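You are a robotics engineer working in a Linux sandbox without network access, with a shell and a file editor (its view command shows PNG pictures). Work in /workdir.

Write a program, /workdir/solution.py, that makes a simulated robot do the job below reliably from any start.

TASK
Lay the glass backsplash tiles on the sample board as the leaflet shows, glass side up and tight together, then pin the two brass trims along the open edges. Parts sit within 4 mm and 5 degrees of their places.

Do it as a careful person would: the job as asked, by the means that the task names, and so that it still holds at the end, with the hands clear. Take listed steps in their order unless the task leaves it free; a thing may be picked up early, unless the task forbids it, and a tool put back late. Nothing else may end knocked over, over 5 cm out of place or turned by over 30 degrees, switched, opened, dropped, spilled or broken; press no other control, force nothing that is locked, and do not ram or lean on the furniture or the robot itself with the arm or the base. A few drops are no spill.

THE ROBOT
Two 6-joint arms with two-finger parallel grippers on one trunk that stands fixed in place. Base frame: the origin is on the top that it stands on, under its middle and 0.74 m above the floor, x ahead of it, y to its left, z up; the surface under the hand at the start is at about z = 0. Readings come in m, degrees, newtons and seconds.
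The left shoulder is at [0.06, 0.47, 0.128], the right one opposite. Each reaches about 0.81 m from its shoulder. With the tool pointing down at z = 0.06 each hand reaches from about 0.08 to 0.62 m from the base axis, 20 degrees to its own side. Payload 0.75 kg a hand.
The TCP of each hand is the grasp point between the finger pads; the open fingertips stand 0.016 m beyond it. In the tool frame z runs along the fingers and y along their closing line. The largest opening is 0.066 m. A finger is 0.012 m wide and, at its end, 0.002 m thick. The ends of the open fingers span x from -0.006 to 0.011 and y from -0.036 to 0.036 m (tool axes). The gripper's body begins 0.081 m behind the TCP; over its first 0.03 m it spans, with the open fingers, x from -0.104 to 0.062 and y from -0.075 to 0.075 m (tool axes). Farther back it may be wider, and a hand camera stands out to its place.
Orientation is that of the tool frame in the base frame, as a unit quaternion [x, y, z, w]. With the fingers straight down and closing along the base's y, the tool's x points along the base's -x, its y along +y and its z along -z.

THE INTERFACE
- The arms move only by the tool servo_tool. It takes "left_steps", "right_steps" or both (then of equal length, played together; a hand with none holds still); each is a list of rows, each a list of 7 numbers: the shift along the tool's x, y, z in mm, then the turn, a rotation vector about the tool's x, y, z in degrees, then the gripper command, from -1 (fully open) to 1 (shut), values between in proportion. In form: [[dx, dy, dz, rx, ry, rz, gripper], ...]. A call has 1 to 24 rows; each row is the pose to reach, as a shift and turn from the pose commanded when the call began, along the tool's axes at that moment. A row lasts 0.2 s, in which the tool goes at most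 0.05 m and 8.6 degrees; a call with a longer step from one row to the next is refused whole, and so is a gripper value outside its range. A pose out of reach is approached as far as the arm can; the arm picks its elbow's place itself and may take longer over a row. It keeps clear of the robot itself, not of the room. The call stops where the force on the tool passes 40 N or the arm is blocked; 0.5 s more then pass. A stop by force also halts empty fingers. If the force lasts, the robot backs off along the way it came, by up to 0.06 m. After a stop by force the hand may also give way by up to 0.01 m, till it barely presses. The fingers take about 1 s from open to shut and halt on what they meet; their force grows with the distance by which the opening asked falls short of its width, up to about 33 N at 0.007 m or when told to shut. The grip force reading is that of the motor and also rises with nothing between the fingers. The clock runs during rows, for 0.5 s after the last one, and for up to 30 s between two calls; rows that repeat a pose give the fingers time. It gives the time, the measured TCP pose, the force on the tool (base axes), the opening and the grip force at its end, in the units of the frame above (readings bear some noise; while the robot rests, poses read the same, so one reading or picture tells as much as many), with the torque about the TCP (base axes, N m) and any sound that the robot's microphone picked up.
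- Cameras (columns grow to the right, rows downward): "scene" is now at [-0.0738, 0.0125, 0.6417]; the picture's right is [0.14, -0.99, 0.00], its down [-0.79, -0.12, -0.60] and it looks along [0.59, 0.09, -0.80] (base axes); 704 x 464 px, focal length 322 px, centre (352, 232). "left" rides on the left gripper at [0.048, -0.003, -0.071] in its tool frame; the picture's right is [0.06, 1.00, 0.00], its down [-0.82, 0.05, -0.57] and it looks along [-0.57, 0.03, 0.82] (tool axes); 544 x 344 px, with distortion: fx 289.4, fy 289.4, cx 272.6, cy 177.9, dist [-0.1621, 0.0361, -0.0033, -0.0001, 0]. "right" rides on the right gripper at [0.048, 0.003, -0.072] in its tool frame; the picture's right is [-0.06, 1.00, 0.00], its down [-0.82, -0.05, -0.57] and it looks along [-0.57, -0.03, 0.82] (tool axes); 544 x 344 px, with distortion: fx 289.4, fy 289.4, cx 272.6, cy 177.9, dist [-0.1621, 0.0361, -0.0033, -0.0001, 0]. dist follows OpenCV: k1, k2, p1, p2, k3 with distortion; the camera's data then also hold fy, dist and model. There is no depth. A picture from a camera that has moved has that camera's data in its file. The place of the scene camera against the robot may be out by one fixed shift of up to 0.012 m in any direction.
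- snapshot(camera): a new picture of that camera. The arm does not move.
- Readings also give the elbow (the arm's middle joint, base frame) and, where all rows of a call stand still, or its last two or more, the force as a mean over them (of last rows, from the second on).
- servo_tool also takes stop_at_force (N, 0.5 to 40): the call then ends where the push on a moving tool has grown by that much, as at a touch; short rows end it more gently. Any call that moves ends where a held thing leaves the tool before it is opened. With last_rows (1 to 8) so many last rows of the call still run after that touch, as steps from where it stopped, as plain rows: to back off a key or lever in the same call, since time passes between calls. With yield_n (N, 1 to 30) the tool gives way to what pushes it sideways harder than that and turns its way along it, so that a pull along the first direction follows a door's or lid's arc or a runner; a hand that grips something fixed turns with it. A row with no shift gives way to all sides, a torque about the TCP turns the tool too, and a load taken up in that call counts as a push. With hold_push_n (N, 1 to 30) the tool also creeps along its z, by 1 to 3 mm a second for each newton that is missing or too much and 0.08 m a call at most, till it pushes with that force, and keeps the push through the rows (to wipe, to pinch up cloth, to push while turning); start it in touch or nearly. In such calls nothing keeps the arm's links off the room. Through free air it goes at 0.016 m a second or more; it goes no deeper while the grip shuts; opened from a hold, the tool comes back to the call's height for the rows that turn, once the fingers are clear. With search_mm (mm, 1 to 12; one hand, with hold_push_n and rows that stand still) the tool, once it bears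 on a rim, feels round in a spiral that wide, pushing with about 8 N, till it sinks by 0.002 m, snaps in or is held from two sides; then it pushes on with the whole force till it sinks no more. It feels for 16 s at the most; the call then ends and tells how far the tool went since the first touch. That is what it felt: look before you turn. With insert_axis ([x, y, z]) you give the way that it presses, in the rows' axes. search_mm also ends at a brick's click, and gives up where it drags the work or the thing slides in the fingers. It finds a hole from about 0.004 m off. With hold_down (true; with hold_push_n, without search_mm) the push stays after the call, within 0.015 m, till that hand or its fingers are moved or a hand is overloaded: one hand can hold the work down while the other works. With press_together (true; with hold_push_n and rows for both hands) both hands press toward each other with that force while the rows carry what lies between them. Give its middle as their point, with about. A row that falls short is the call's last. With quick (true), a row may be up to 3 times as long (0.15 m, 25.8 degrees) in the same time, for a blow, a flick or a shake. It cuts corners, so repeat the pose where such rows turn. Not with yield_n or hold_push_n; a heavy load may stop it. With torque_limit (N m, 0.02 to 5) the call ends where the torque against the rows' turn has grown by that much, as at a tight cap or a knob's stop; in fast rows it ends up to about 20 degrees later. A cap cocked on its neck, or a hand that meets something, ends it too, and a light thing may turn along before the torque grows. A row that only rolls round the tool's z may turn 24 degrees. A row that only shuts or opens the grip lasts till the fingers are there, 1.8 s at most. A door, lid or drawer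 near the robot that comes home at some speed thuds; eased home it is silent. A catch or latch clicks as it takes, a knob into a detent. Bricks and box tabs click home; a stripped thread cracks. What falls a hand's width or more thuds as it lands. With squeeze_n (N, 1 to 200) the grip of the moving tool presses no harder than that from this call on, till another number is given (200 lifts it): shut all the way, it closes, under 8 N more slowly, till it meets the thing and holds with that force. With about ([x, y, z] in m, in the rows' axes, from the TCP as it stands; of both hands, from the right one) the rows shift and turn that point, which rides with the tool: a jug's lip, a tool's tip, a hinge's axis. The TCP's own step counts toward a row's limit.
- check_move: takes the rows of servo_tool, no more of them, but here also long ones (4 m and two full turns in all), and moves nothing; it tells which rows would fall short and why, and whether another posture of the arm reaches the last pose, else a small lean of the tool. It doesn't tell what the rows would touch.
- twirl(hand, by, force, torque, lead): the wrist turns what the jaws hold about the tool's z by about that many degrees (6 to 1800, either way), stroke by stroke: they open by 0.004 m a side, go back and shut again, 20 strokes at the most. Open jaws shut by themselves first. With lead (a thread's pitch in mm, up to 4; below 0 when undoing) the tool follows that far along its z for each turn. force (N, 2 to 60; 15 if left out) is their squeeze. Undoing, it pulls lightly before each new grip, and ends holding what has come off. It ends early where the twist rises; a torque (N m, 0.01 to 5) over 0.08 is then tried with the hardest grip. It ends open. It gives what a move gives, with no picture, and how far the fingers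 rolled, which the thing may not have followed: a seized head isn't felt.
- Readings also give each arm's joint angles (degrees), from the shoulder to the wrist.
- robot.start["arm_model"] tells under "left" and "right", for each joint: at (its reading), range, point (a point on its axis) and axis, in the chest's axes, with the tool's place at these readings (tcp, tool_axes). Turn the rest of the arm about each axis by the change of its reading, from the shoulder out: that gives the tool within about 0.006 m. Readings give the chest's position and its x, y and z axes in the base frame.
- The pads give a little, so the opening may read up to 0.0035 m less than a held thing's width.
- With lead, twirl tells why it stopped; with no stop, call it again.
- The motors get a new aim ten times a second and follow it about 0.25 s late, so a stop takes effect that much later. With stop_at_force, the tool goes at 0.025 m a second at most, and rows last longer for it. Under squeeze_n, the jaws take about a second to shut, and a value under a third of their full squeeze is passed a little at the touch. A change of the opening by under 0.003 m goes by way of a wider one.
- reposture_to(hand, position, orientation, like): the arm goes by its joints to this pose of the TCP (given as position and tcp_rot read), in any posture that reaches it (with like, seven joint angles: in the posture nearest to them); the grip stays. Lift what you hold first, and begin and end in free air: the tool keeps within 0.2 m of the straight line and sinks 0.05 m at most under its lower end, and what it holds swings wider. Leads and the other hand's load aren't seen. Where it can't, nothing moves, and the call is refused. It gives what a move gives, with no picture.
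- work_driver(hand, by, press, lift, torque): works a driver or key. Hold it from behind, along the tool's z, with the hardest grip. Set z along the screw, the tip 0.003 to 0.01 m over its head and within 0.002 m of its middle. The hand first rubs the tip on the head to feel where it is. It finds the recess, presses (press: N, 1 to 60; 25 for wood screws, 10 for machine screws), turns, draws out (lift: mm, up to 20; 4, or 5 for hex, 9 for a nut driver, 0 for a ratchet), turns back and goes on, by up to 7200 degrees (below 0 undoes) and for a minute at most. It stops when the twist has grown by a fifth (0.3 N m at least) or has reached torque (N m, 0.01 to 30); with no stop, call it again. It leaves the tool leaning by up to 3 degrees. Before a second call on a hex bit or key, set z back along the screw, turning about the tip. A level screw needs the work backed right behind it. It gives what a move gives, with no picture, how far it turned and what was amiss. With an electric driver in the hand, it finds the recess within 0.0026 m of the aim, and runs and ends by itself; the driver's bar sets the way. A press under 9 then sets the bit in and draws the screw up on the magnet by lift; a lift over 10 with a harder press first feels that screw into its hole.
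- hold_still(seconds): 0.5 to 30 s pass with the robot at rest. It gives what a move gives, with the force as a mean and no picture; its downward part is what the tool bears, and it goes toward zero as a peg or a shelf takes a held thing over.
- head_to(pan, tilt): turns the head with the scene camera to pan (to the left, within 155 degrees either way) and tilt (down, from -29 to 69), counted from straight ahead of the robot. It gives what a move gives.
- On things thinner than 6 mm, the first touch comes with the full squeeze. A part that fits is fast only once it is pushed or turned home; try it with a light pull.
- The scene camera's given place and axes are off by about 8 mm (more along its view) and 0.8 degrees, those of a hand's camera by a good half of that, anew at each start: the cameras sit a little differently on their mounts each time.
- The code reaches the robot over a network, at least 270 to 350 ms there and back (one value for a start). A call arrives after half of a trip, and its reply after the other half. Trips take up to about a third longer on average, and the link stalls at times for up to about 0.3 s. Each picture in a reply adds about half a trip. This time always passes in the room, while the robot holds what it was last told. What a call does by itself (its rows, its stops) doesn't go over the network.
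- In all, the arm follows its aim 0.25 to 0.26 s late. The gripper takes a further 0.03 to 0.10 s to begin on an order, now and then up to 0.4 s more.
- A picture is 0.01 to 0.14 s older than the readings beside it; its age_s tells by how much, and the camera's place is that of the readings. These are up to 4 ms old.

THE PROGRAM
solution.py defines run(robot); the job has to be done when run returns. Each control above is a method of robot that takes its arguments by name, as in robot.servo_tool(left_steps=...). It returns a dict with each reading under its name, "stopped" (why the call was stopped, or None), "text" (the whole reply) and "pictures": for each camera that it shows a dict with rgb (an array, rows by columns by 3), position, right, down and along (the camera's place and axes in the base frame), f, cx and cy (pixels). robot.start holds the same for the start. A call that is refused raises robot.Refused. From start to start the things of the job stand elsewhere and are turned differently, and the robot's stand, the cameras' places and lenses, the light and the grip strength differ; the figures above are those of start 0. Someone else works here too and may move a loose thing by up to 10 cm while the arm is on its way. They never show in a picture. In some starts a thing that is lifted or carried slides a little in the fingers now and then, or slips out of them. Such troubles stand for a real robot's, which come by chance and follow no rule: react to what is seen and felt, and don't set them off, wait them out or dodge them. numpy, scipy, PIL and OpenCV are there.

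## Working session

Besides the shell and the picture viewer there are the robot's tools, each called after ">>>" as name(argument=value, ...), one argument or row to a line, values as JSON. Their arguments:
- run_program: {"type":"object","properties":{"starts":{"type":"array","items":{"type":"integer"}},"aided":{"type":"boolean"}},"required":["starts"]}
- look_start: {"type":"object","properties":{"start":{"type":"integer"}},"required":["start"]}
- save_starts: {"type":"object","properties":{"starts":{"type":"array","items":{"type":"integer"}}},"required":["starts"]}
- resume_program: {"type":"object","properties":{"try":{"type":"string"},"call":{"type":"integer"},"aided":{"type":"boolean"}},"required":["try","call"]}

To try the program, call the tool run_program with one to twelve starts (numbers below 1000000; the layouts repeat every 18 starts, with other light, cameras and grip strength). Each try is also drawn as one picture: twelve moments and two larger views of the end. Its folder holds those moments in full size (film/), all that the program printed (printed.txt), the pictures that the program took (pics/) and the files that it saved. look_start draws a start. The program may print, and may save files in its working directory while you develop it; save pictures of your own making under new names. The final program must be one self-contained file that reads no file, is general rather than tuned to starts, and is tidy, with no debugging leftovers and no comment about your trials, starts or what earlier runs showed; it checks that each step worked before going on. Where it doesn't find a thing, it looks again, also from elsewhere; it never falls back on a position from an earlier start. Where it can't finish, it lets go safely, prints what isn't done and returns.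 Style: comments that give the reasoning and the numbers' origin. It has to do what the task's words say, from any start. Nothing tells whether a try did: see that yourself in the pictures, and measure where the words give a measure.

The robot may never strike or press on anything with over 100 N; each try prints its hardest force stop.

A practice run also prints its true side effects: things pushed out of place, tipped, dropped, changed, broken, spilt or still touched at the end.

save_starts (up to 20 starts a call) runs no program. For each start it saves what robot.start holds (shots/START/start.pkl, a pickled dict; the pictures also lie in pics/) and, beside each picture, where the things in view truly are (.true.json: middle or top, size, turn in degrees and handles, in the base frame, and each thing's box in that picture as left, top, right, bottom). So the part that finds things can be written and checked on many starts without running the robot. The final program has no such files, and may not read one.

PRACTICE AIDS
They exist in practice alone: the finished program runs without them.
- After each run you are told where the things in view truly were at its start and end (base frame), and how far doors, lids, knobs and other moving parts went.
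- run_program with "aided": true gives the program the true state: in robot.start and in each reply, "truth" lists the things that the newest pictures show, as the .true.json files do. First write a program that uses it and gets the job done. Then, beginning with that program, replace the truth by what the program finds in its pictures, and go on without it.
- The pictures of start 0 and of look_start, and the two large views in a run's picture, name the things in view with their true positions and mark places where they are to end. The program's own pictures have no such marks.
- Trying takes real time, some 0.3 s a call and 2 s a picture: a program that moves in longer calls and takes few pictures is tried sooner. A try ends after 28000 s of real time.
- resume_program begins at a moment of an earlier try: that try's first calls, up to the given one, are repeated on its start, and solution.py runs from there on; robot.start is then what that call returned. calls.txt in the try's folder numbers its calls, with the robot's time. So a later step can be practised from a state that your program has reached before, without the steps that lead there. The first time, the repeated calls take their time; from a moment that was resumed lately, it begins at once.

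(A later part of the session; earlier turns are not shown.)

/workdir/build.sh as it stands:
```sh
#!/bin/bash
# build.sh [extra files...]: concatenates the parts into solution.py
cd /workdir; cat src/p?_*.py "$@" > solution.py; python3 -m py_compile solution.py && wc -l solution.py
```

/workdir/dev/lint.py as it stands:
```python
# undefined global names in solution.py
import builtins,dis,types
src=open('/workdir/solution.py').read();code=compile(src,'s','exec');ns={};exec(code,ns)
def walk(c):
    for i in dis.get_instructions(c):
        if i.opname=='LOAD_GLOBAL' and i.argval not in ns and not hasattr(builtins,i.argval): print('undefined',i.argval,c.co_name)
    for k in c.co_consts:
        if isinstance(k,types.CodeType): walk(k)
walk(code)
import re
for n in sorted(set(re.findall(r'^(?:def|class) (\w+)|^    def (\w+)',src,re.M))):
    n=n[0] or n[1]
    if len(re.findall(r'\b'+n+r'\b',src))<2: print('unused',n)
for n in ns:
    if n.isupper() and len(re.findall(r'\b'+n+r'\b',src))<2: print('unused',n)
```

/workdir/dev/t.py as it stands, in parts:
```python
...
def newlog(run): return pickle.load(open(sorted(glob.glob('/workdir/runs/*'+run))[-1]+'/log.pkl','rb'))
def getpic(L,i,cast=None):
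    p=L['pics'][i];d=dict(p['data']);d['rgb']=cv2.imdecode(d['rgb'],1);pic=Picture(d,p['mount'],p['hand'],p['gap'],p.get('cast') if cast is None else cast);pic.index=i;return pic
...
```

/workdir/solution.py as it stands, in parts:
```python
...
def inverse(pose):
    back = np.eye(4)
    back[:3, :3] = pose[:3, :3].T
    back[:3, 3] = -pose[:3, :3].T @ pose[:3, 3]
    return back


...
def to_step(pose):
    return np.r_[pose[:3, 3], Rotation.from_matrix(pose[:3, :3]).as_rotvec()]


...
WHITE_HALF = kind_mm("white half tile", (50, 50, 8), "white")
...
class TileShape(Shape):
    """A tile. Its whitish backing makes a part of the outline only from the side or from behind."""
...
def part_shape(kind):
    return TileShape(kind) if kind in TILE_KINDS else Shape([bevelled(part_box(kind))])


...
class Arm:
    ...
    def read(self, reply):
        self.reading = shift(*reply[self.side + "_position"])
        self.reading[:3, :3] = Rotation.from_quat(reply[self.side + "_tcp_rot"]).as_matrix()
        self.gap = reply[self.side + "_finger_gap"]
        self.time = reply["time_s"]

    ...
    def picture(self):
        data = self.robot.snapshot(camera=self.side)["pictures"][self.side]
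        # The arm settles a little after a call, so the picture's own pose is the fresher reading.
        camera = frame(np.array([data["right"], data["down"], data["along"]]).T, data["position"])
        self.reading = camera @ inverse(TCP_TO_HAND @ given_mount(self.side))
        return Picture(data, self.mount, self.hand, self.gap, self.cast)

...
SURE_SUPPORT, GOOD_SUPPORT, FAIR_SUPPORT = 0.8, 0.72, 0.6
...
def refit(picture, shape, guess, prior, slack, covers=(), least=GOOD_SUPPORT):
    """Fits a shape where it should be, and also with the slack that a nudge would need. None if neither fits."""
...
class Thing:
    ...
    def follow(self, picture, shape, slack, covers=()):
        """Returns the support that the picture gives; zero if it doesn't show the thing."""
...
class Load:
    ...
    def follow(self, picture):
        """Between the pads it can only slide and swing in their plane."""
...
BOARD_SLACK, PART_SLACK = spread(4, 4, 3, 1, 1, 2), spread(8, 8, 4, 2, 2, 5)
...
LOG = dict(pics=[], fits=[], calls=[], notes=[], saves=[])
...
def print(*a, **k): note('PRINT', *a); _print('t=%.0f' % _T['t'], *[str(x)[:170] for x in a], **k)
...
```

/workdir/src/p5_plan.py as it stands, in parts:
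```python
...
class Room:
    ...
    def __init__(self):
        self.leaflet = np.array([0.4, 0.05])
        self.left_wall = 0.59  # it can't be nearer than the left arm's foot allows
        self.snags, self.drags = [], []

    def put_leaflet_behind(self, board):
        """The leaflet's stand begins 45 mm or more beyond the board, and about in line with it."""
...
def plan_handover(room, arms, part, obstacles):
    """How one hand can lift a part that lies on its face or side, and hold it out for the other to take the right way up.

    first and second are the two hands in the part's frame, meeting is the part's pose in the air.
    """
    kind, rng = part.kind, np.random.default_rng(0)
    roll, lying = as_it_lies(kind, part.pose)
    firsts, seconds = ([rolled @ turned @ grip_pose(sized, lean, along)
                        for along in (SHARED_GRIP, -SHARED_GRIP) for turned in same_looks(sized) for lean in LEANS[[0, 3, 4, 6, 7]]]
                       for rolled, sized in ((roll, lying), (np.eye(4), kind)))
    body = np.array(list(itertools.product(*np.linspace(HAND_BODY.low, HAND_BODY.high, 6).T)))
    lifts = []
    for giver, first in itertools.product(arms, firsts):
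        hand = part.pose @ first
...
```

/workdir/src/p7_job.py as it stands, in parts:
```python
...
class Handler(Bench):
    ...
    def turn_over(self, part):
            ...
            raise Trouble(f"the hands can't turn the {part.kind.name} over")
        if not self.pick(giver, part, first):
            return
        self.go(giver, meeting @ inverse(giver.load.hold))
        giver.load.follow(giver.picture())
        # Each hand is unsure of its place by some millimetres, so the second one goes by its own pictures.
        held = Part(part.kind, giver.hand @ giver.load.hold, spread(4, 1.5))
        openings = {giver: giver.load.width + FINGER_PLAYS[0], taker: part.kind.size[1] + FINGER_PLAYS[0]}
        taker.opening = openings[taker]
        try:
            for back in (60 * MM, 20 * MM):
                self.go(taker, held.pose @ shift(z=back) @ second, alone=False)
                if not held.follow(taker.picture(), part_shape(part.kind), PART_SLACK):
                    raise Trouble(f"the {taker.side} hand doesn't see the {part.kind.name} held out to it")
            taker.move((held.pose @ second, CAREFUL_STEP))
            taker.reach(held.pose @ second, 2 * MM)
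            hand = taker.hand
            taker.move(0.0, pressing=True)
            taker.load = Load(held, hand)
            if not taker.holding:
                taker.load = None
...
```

View /workdir/v/a.png

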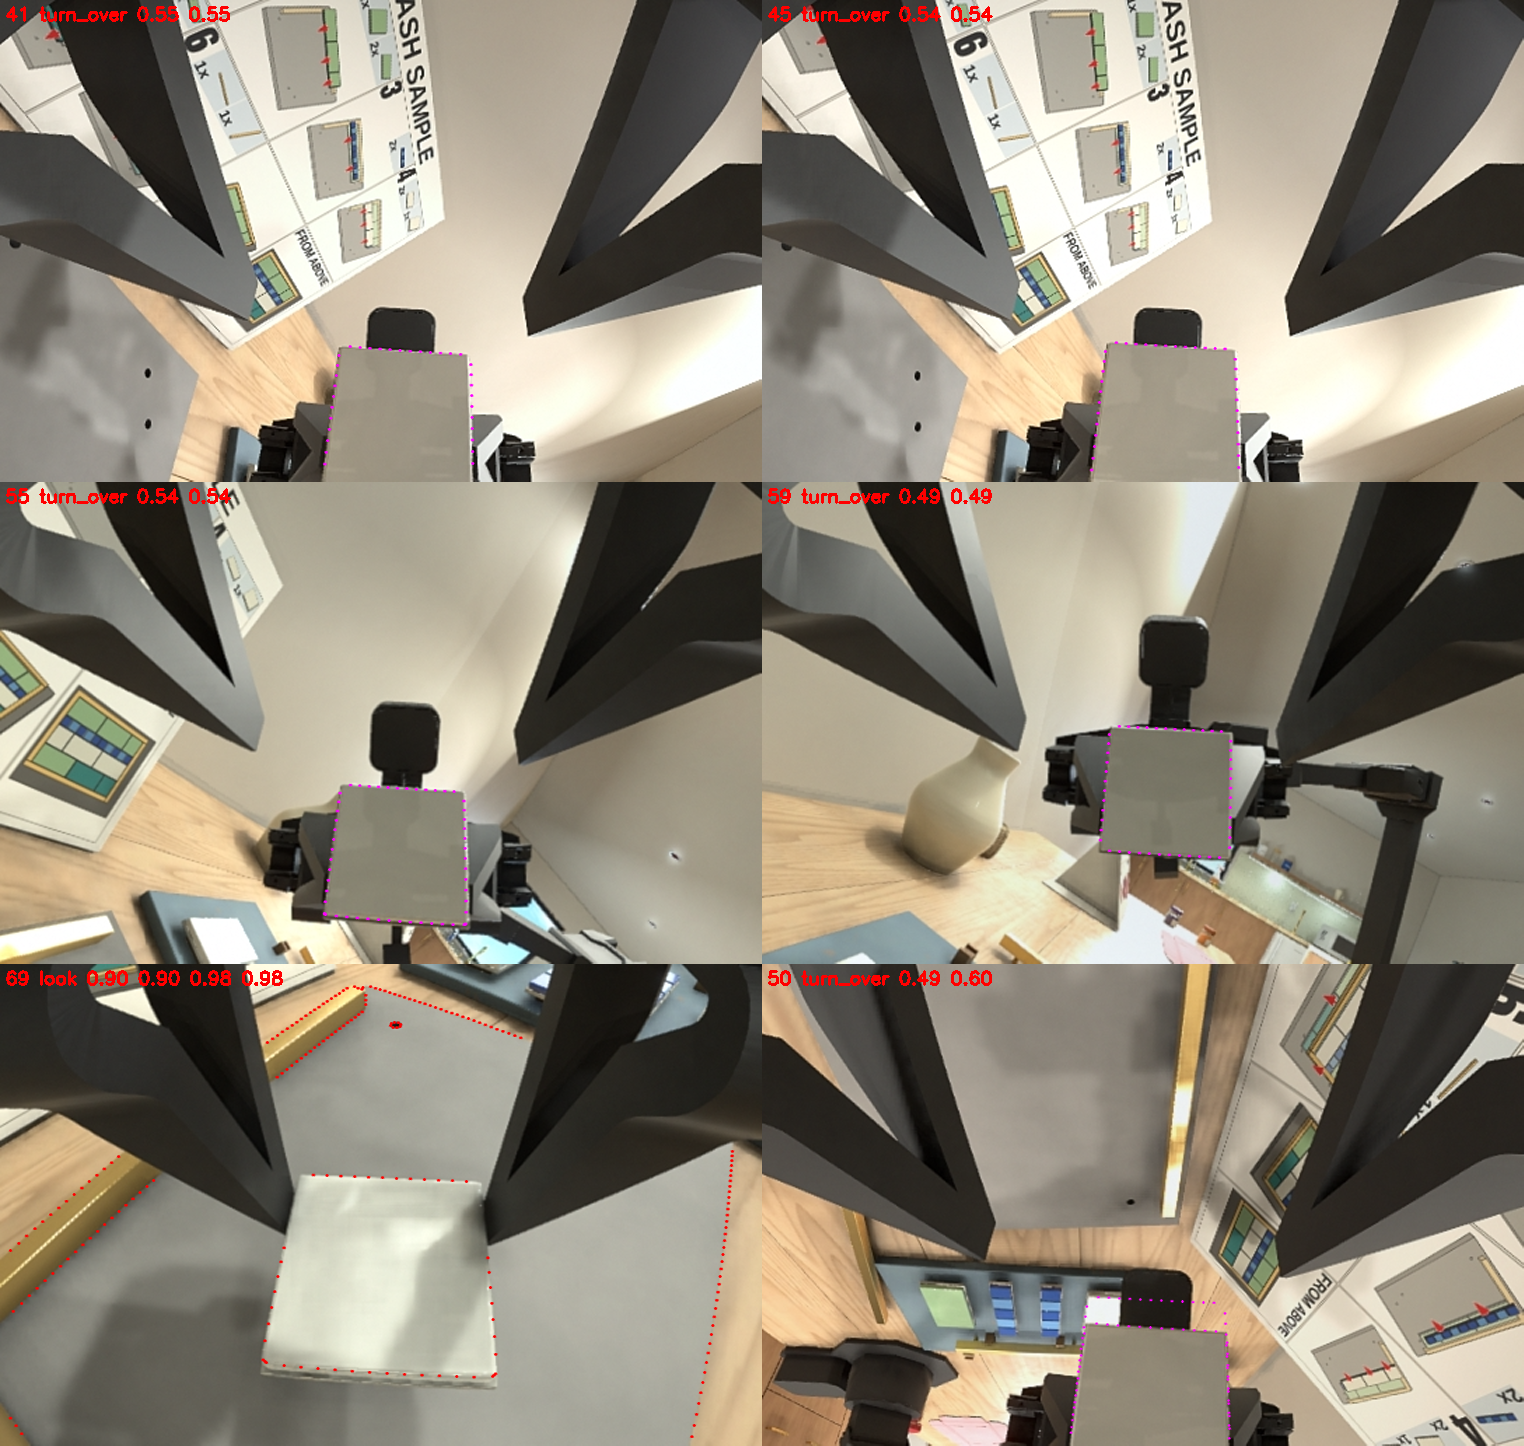

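```bash
cd /workdir; sed -n 125,284p src/p2_vision.py
```

```text
def straight_edge(start, end, inner, colour, brighter=0):
    length = np.linalg.norm(end - start)
    count = max(3, round(length / (4 * MM)))
    places = (np.arange(count)[:, None] + 1) / (count + 1)
    return Edge(start + places * (end - start), (end - start) / length, inner, colour, brighter)


def box_edges(box, eye, top_only=False):
    """The edges of a box's silhouette as seen from eye, or those of its top face."""
    bounds, edges = np.array([box.low, box.high]), []
    faces = np.array([eye < box.low, eye > box.high])
    for along, i, j in itertools.product(range(3), (0, 1), (0, 1)):
        first, second = [axis for axis in range(3) if axis != along]
        if not (along < 2 and j == 1 if top_only else faces[i, first] != faces[j, second]):
            continue
        start, end = bounds.copy()
        start[first] = end[first] = bounds[i, first]
        start[second] = end[second] = bounds[j, second]
        inner = bounds.mean(0)
        if top_only:
            inner[2] = box.high[2]
        edges.append(straight_edge(start, end, inner, box.colour))
    return edges


def hole_edges():
    angles = np.arange(8) * math.pi / 4
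    ring = np.c_[np.cos(angles), np.sin(angles), 0 * angles]
    return [Edge(np.r_[hole, 0] + HOLE_RADIUS * ring, np.cross((0, 0, 1), ring), np.r_[hole, 0], "dark", -1)
            for hole in HOLES]


def behind(box, points, eye, margin):
    """Which points a box, grown by margin, hides from eye."""
    rays = eye - points
    rays[np.abs(rays) < 1e-9] = 1e-9
    near, far = (box.low - margin - points) / rays, (box.high + margin - points) / rays
    return np.maximum(near, far).min(1) > np.maximum(np.minimum(near, far).max(1), 0)


class Shape:
    """Boxes, and maybe further edges, that move together."""

    def __init__(self, boxes, fixed_edges=(), plain=()):
        self.boxes, self.fixed_edges, self.plain = list(boxes), list(fixed_edges), list(plain)

    def edges(self, eye):
        """The edges that show from eye, which is given in the shape's own frame."""
        edges = [(edge, None) for edge in self.fixed_edges]
        edges += [(edge, box) for box in self.boxes for edge in box_edges(box, eye)]
        shown = []
        for edge, owner in edges:
            keep = np.ones(len(edge.points), bool)
            for box in self.boxes + self.plain:
                if box is not owner:
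                    keep &= ~behind(box, edge.points, eye, 0.7 * MM)
            shown.append((edge, keep))
        return shown


class Outline:
    """A shape's edge points as they fall in a picture at one pose."""

    def __init__(self, picture, shape, pose, covers=()):
        local = inverse(picture.camera) @ pose
        shown = shape.edges(inverse(local)[:3, 3])

        def gather(field):
            return np.concatenate([np.broadcast_to(getattr(edge, field), edge.points.shape) for edge, _ in shown])

        points, keep = gather("points"), np.concatenate([keep for _, keep in shown])
        which = np.repeat(np.arange(len(shown)), [len(keep) for _, keep in shown])
        for box, place in covers:
            keep &= ~behind(box, apply(inverse(place) @ pose, points), apply(inverse(place), picture.camera[:3, 3]), 2 * MM)
        pixels = picture.project(apply(local, points))
        keep &= picture.shows(pixels)
        self.points, self.pixels, self.which = points[keep], pixels[keep], which[keep]
        self.edges, self.picture = [edge for edge, _ in shown], picture
        along = picture.project(apply(local, self.points + 1e-4 * gather("direction")[keep])) - self.pixels
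        inward = picture.project(apply(local, self.points + 1e-3 * (gather("inner")[keep] - self.points))) - self.pixels
        self.spacing = np.linalg.norm(along, axis=1) * 40  # px between neighbouring points
        self.along = along / np.maximum(np.linalg.norm(along, axis=1, keepdims=True), 1e-12)
        across = self.along[:, ::-1] * (1, -1)
        self.outward = across * np.where(np.sum(across * inward, 1) > 0, -1, 1)[:, None]
        # How far each point moves outward in the picture for a step of the shape.
        moved = [picture.project(apply(local @ to_pose(1e-5 * step), self.points)) for step in np.eye(6)]
        self.slopes = np.sum((np.array(moved) - self.pixels) * self.outward, -1).T / 1e-5

    def strengths(self, reach):
        """How much it looks like this edge, from reach px inside to reach px outside."""
        offsets = np.arange(-reach - 2, reach + 3)
        pixels = self.pixels[:, None] + offsets[:, None] * self.outward[:, None]
        profile = sum(sample(self.picture.rgb, pixels + k * self.along[:, None]) for k in (-1.5, 0, 1.5)) / 3
        change = profile[:, 1:-3] - profile[:, 3:-1]
        contrast = np.linalg.norm(change, axis=2)
        likeness = np.ones_like(contrast)
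        for index in np.unique(self.which):
            edge, rows = self.edges[index], self.which == index
            if edge.colour:
                inside = sample(self.picture.colours[edge.colour], pixels[rows])
                likeness[rows] = 0.25 + 0.55 * inside[:, :-4] + 0.2 * np.maximum(inside[:, :-4] - inside[:, 4:], 0)
            contrast[rows] *= edge.brighter * change[rows].sum(2) >= 0
        peak = np.ones_like(contrast, bool)
        peak[:, [0, -1]] = False
        peak[:, 1:-1] = (contrast[:, 1:-1] >= contrast[:, 2:]) & (contrast[:, 1:-1] > contrast[:, :-2])
        # Grain gives contrasts up to about 10 grey levels, a real edge 30 or more.
        strength = peak * likeness * (contrast ** 2 / (contrast ** 2 + 20 ** 2)) * self.picture.shows(pixels[:, 2:-2])
        left, right = np.roll(contrast, 1, 1), np.roll(contrast, -1, 1)
        fraction = np.clip(0.5 * (left - right) / np.minimum(left - 2 * contrast + right, -1e-6), -0.5, 0.5)
        return strength, offsets[2:-2] + fraction


def likeliest_step(outline, covariance, tries=300):
    """The step that brings most of an outline onto edges.

    Each try ties a few random points to edges that are still plausible for
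    them, narrowing its pose as it goes. So stray edges can't trap the fit.
    """
    slopes, rng = outline.slopes, np.random.default_rng(0)
    sigmas = np.sqrt(np.einsum("ni,ij,nj->n", slopes, covariance, slopes))
    reach = int(np.clip(3 * np.percentile(sigmas, 80), 4, 50))
    strength, offsets = outline.strengths(reach)
    steps, spreads = np.zeros((tries, 6)), np.tile(covariance, (tries, 1, 1))
    # Short edges fix directions that long ones leave open, so they are drawn more often.
    chances = 1 / np.sqrt(np.bincount(outline.which)[outline.which])
    for _ in range(14):
        point = rng.choice(len(slopes), tries, p=chances / chances.sum())
        gain = np.einsum("tij,tj->ti", spreads, slopes[point])
        variance = np.sum(gain * slopes[point], 1) + 0.7 ** 2
        miss = offsets[point] - np.sum(steps * slopes[point], 1)[:, None]
        odds = np.cumsum(strength[point] ** 2 * np.exp(-0.25 * miss ** 2 / variance[:, None]), 1)
        drawn = rng.random(tries) * (odds[:, -1] + 0.03)
        tied = drawn < odds[:, -1]
        miss = miss[np.arange(tries), (odds > drawn[:, None]).argmax(1)]
        steps += gain * (tied * miss / variance)[:, None]
        spreads -= gain[:, :, None] * gain[:, None] * (tied / variance)[:, None, None]
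    soft = cv2.GaussianBlur(strength.astype(np.float32), (7, 1), 1.2) * 3
    columns = np.clip(np.round(steps @ slopes.T).astype(int) + reach, 0, 2 * reach)
    weights = np.minimum(1, 12 / np.bincount(outline.which)[outline.which]) ** 0.5
    scores = soft[np.arange(len(slopes)), columns] @ weights
    scores -= 0.25 * np.einsum("ti,ij,tj->t", steps, np.linalg.inv(covariance), steps)
    return steps[scores.argmax()]


def fit_shape(picture, shape, guess, covariance, covers=()):
    """Fits a shape near a guess, whose covariance is given in the shape's own axes.

    covers are (box, pose) pairs that may stand in front of it. The fit's support
    is the share of the outline that lies on fitting edges, seen its length in px.
    """
    pose, prior = guess, np.linalg.inv(covariance)
    outline = Outline(picture, shape, pose, covers)
    for stage in range(6):
        if len(outline.points) < 8:
            return Fit(guess, covariance, 0.0, 0.0)
        if stage < 2:
            step = likeliest_step(outline, covariance if stage == 0 else covariance / 6)
        else:
            strength, offsets = outline.strengths(4)
            best = (strength * np.exp(-0.5 * (offsets / 1.5) ** 2)).argmax(1)
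```

```bash
cd /workdir; export OMP_NUM_THREADS=1; python3 - <<'E'
p='src/p7_job.py'; s=open(p).read()
s=s.replace('''        taker.opening = openings[taker]
        try:''','''        taker.opening = openings[taker]
        # Turned away from the light, white glass is darker than the room, so only its edges can count.
        shape = TileShape(part.kind._replace(colour=None)) if part.kind.colour == "white" else part_shape(part.kind)
        try:''')
s=s.replace("held.follow(taker.picture(), part_shape(part.kind), PART_SLACK)","held.follow(taker.picture(), shape, PART_SLACK)")
open(p,'w').write(s)
p='src/p5_plan.py'; s=open(p).read()
s=s.replace("kind, rng = part.kind, np.random.default_rng(0)","kind, rng = part.kind, room.draws")
s=s.replace('''        self.snags, self.drags = [], []
''','''        self.snags, self.drags = [], []
        self.draws = np.random.default_rng(0)  # one series for all plans, so that a second try differs from the first
''')
open(p,'w').write(s)
E
cat > /tmp/h.py <<'E'
exec(open('/workdir/dev/t.py').read())
for r in ['038_start6','037_start0','037_start5','038_start3','038_start22']:
    L=newlog(r);F={}
    for f in L['fits']: F.setdefault(f['pic'],[]).append(f)
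    n=0
    for i,p in enumerate(L['pics']):
        if p['where'].endswith('fetch>turn_over') and p['hold'] is None and n<7:
            n+=1;f=F[i][0];P=getpic(L,i)
            g=refit(P,TileShape(WHITE_HALF._replace(colour=None)),f['guess'],f['prior'],PART_SLACK,least=FAIR_SUPPORT)
            t=[t for t in p['truth'] if t['name']=='white half tile']
            print(r,i,'old %.2f'%f['fit'][2],g and 'new %.2f'%g.support,g and to_step(inverse(f['guess'])@g.pose)*U,g and t and (g.pose[:3,3]-t[0]['centre'])*1e3)
E
timeout 200 python3 /tmp/h.py; ./build.sh; python3 dev/lint.py; cp solution.py old/solution_039.py; rm -rf old/src_039; cp -r src old/src_039; grep -c "_wrap\|LOG" solution.py
```

```text
038_start6 41 old 0.55 new 0.91 [ 0.6  -0.09 -0.08  0.08 -0.14  0.  ] [ 2.42 -0.76 -0.27]
038_start6 45 old 0.54 new 0.97 [-0.51  0.85  0.08  0.35 -0.24  0.34] [ 2.1   0.01 -0.62]
038_start6 49 old 0.56 new 0.99 [ 0.02  0.87 -0.62  0.06  0.08  0.02] [ 2.06 -0.51 -0.83]
038_start6 53 old 0.61 new 0.97 [ 0.29  0.23  0.52  0.41 -0.35  0.1 ] [ 2.49 -0.19 -0.47]
038_start6 54 old 0.58 new 0.97 [ 0.68 -0.03 -2.85 -0.16  1.26 -0.5 ] [ 2.36 -0.45 -0.14]
038_start6 58 old 0.57 new 1.00 [ 0.67  0.73 -0.09  0.04 -0.79 -0.14] [ 2.88  0.11 -0.73]
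038_start6 62 old 0.59 new 1.00 [ 0.38  0.49  0.99  0.27 -0.31  0.36] [ 1.82  0.76 -0.75]
037_start0 55 old 0.54 new 0.95 [ 0.35  0.63  1.45  0.57  0.45 -0.33] [-4.78 -1.28 -0.22]
037_start0 59 old 0.49 new 0.89 [ 0.02 -1.17  3.04 -0.14  0.34  0.82] [-5.93  1.47  0.2 ]
037_start0 63 old 0.56 new 0.93 [-0.62 -1.64  4.17 -0.11  0.   -0.81] [-5.36  1.82  0.72]
037_start0 67 old 0.64 new 0.99 [ 0.32  1.84  3.33  0.52 -0.82  0.17] [-6.49  1.47  1.39]
037_start0 68 old 0.66 new 1.00 [ 0.04  0.29 -0.88  0.26 -0.17 -0.03] [-6.85  0.53  1.36]
037_start5 50 old 0.49 new 0.97 [ 4.88 -4.21  3.61  0.58 -0.29 -0.04] [1.84 1.09 5.45]
037_start5 54 old 0.70 new 1.00 [ 5.09 -3.97  2.88  0.72  0.18  0.27] [ 1.41 -0.74  4.32]
037_start5 55 old 0.70 new 0.97 [-0.78  0.39 -0.6  -0.55 -0.86 -0.05] [ 0.93 -1.82  4.06]
038_start3 41 old 1.00 new 1.00 [ 2.78 -2.28  1.82  0.35 -0.35 -0.55] [ 3.54 -0.99 -0.13]
038_start3 42 old 0.99 new 1.00 [-0.39 -0.13 -0.63  0.28 -0.77 -0.01] [ 4.03 -0.   -1.11]
038_start22 41 old 0.69 new 0.98 [ 5.16 -5.48  1.79 -0.04 -1.29 -0.32] [-3.64  2.46  4.6 ]
038_start22 42 old 0.67 new 0.98 [-0.67  0.88 -1.92 -1.85 -0.82 -0.74] [-4.21  1.43  4.16]
2506 solution.py
0
```

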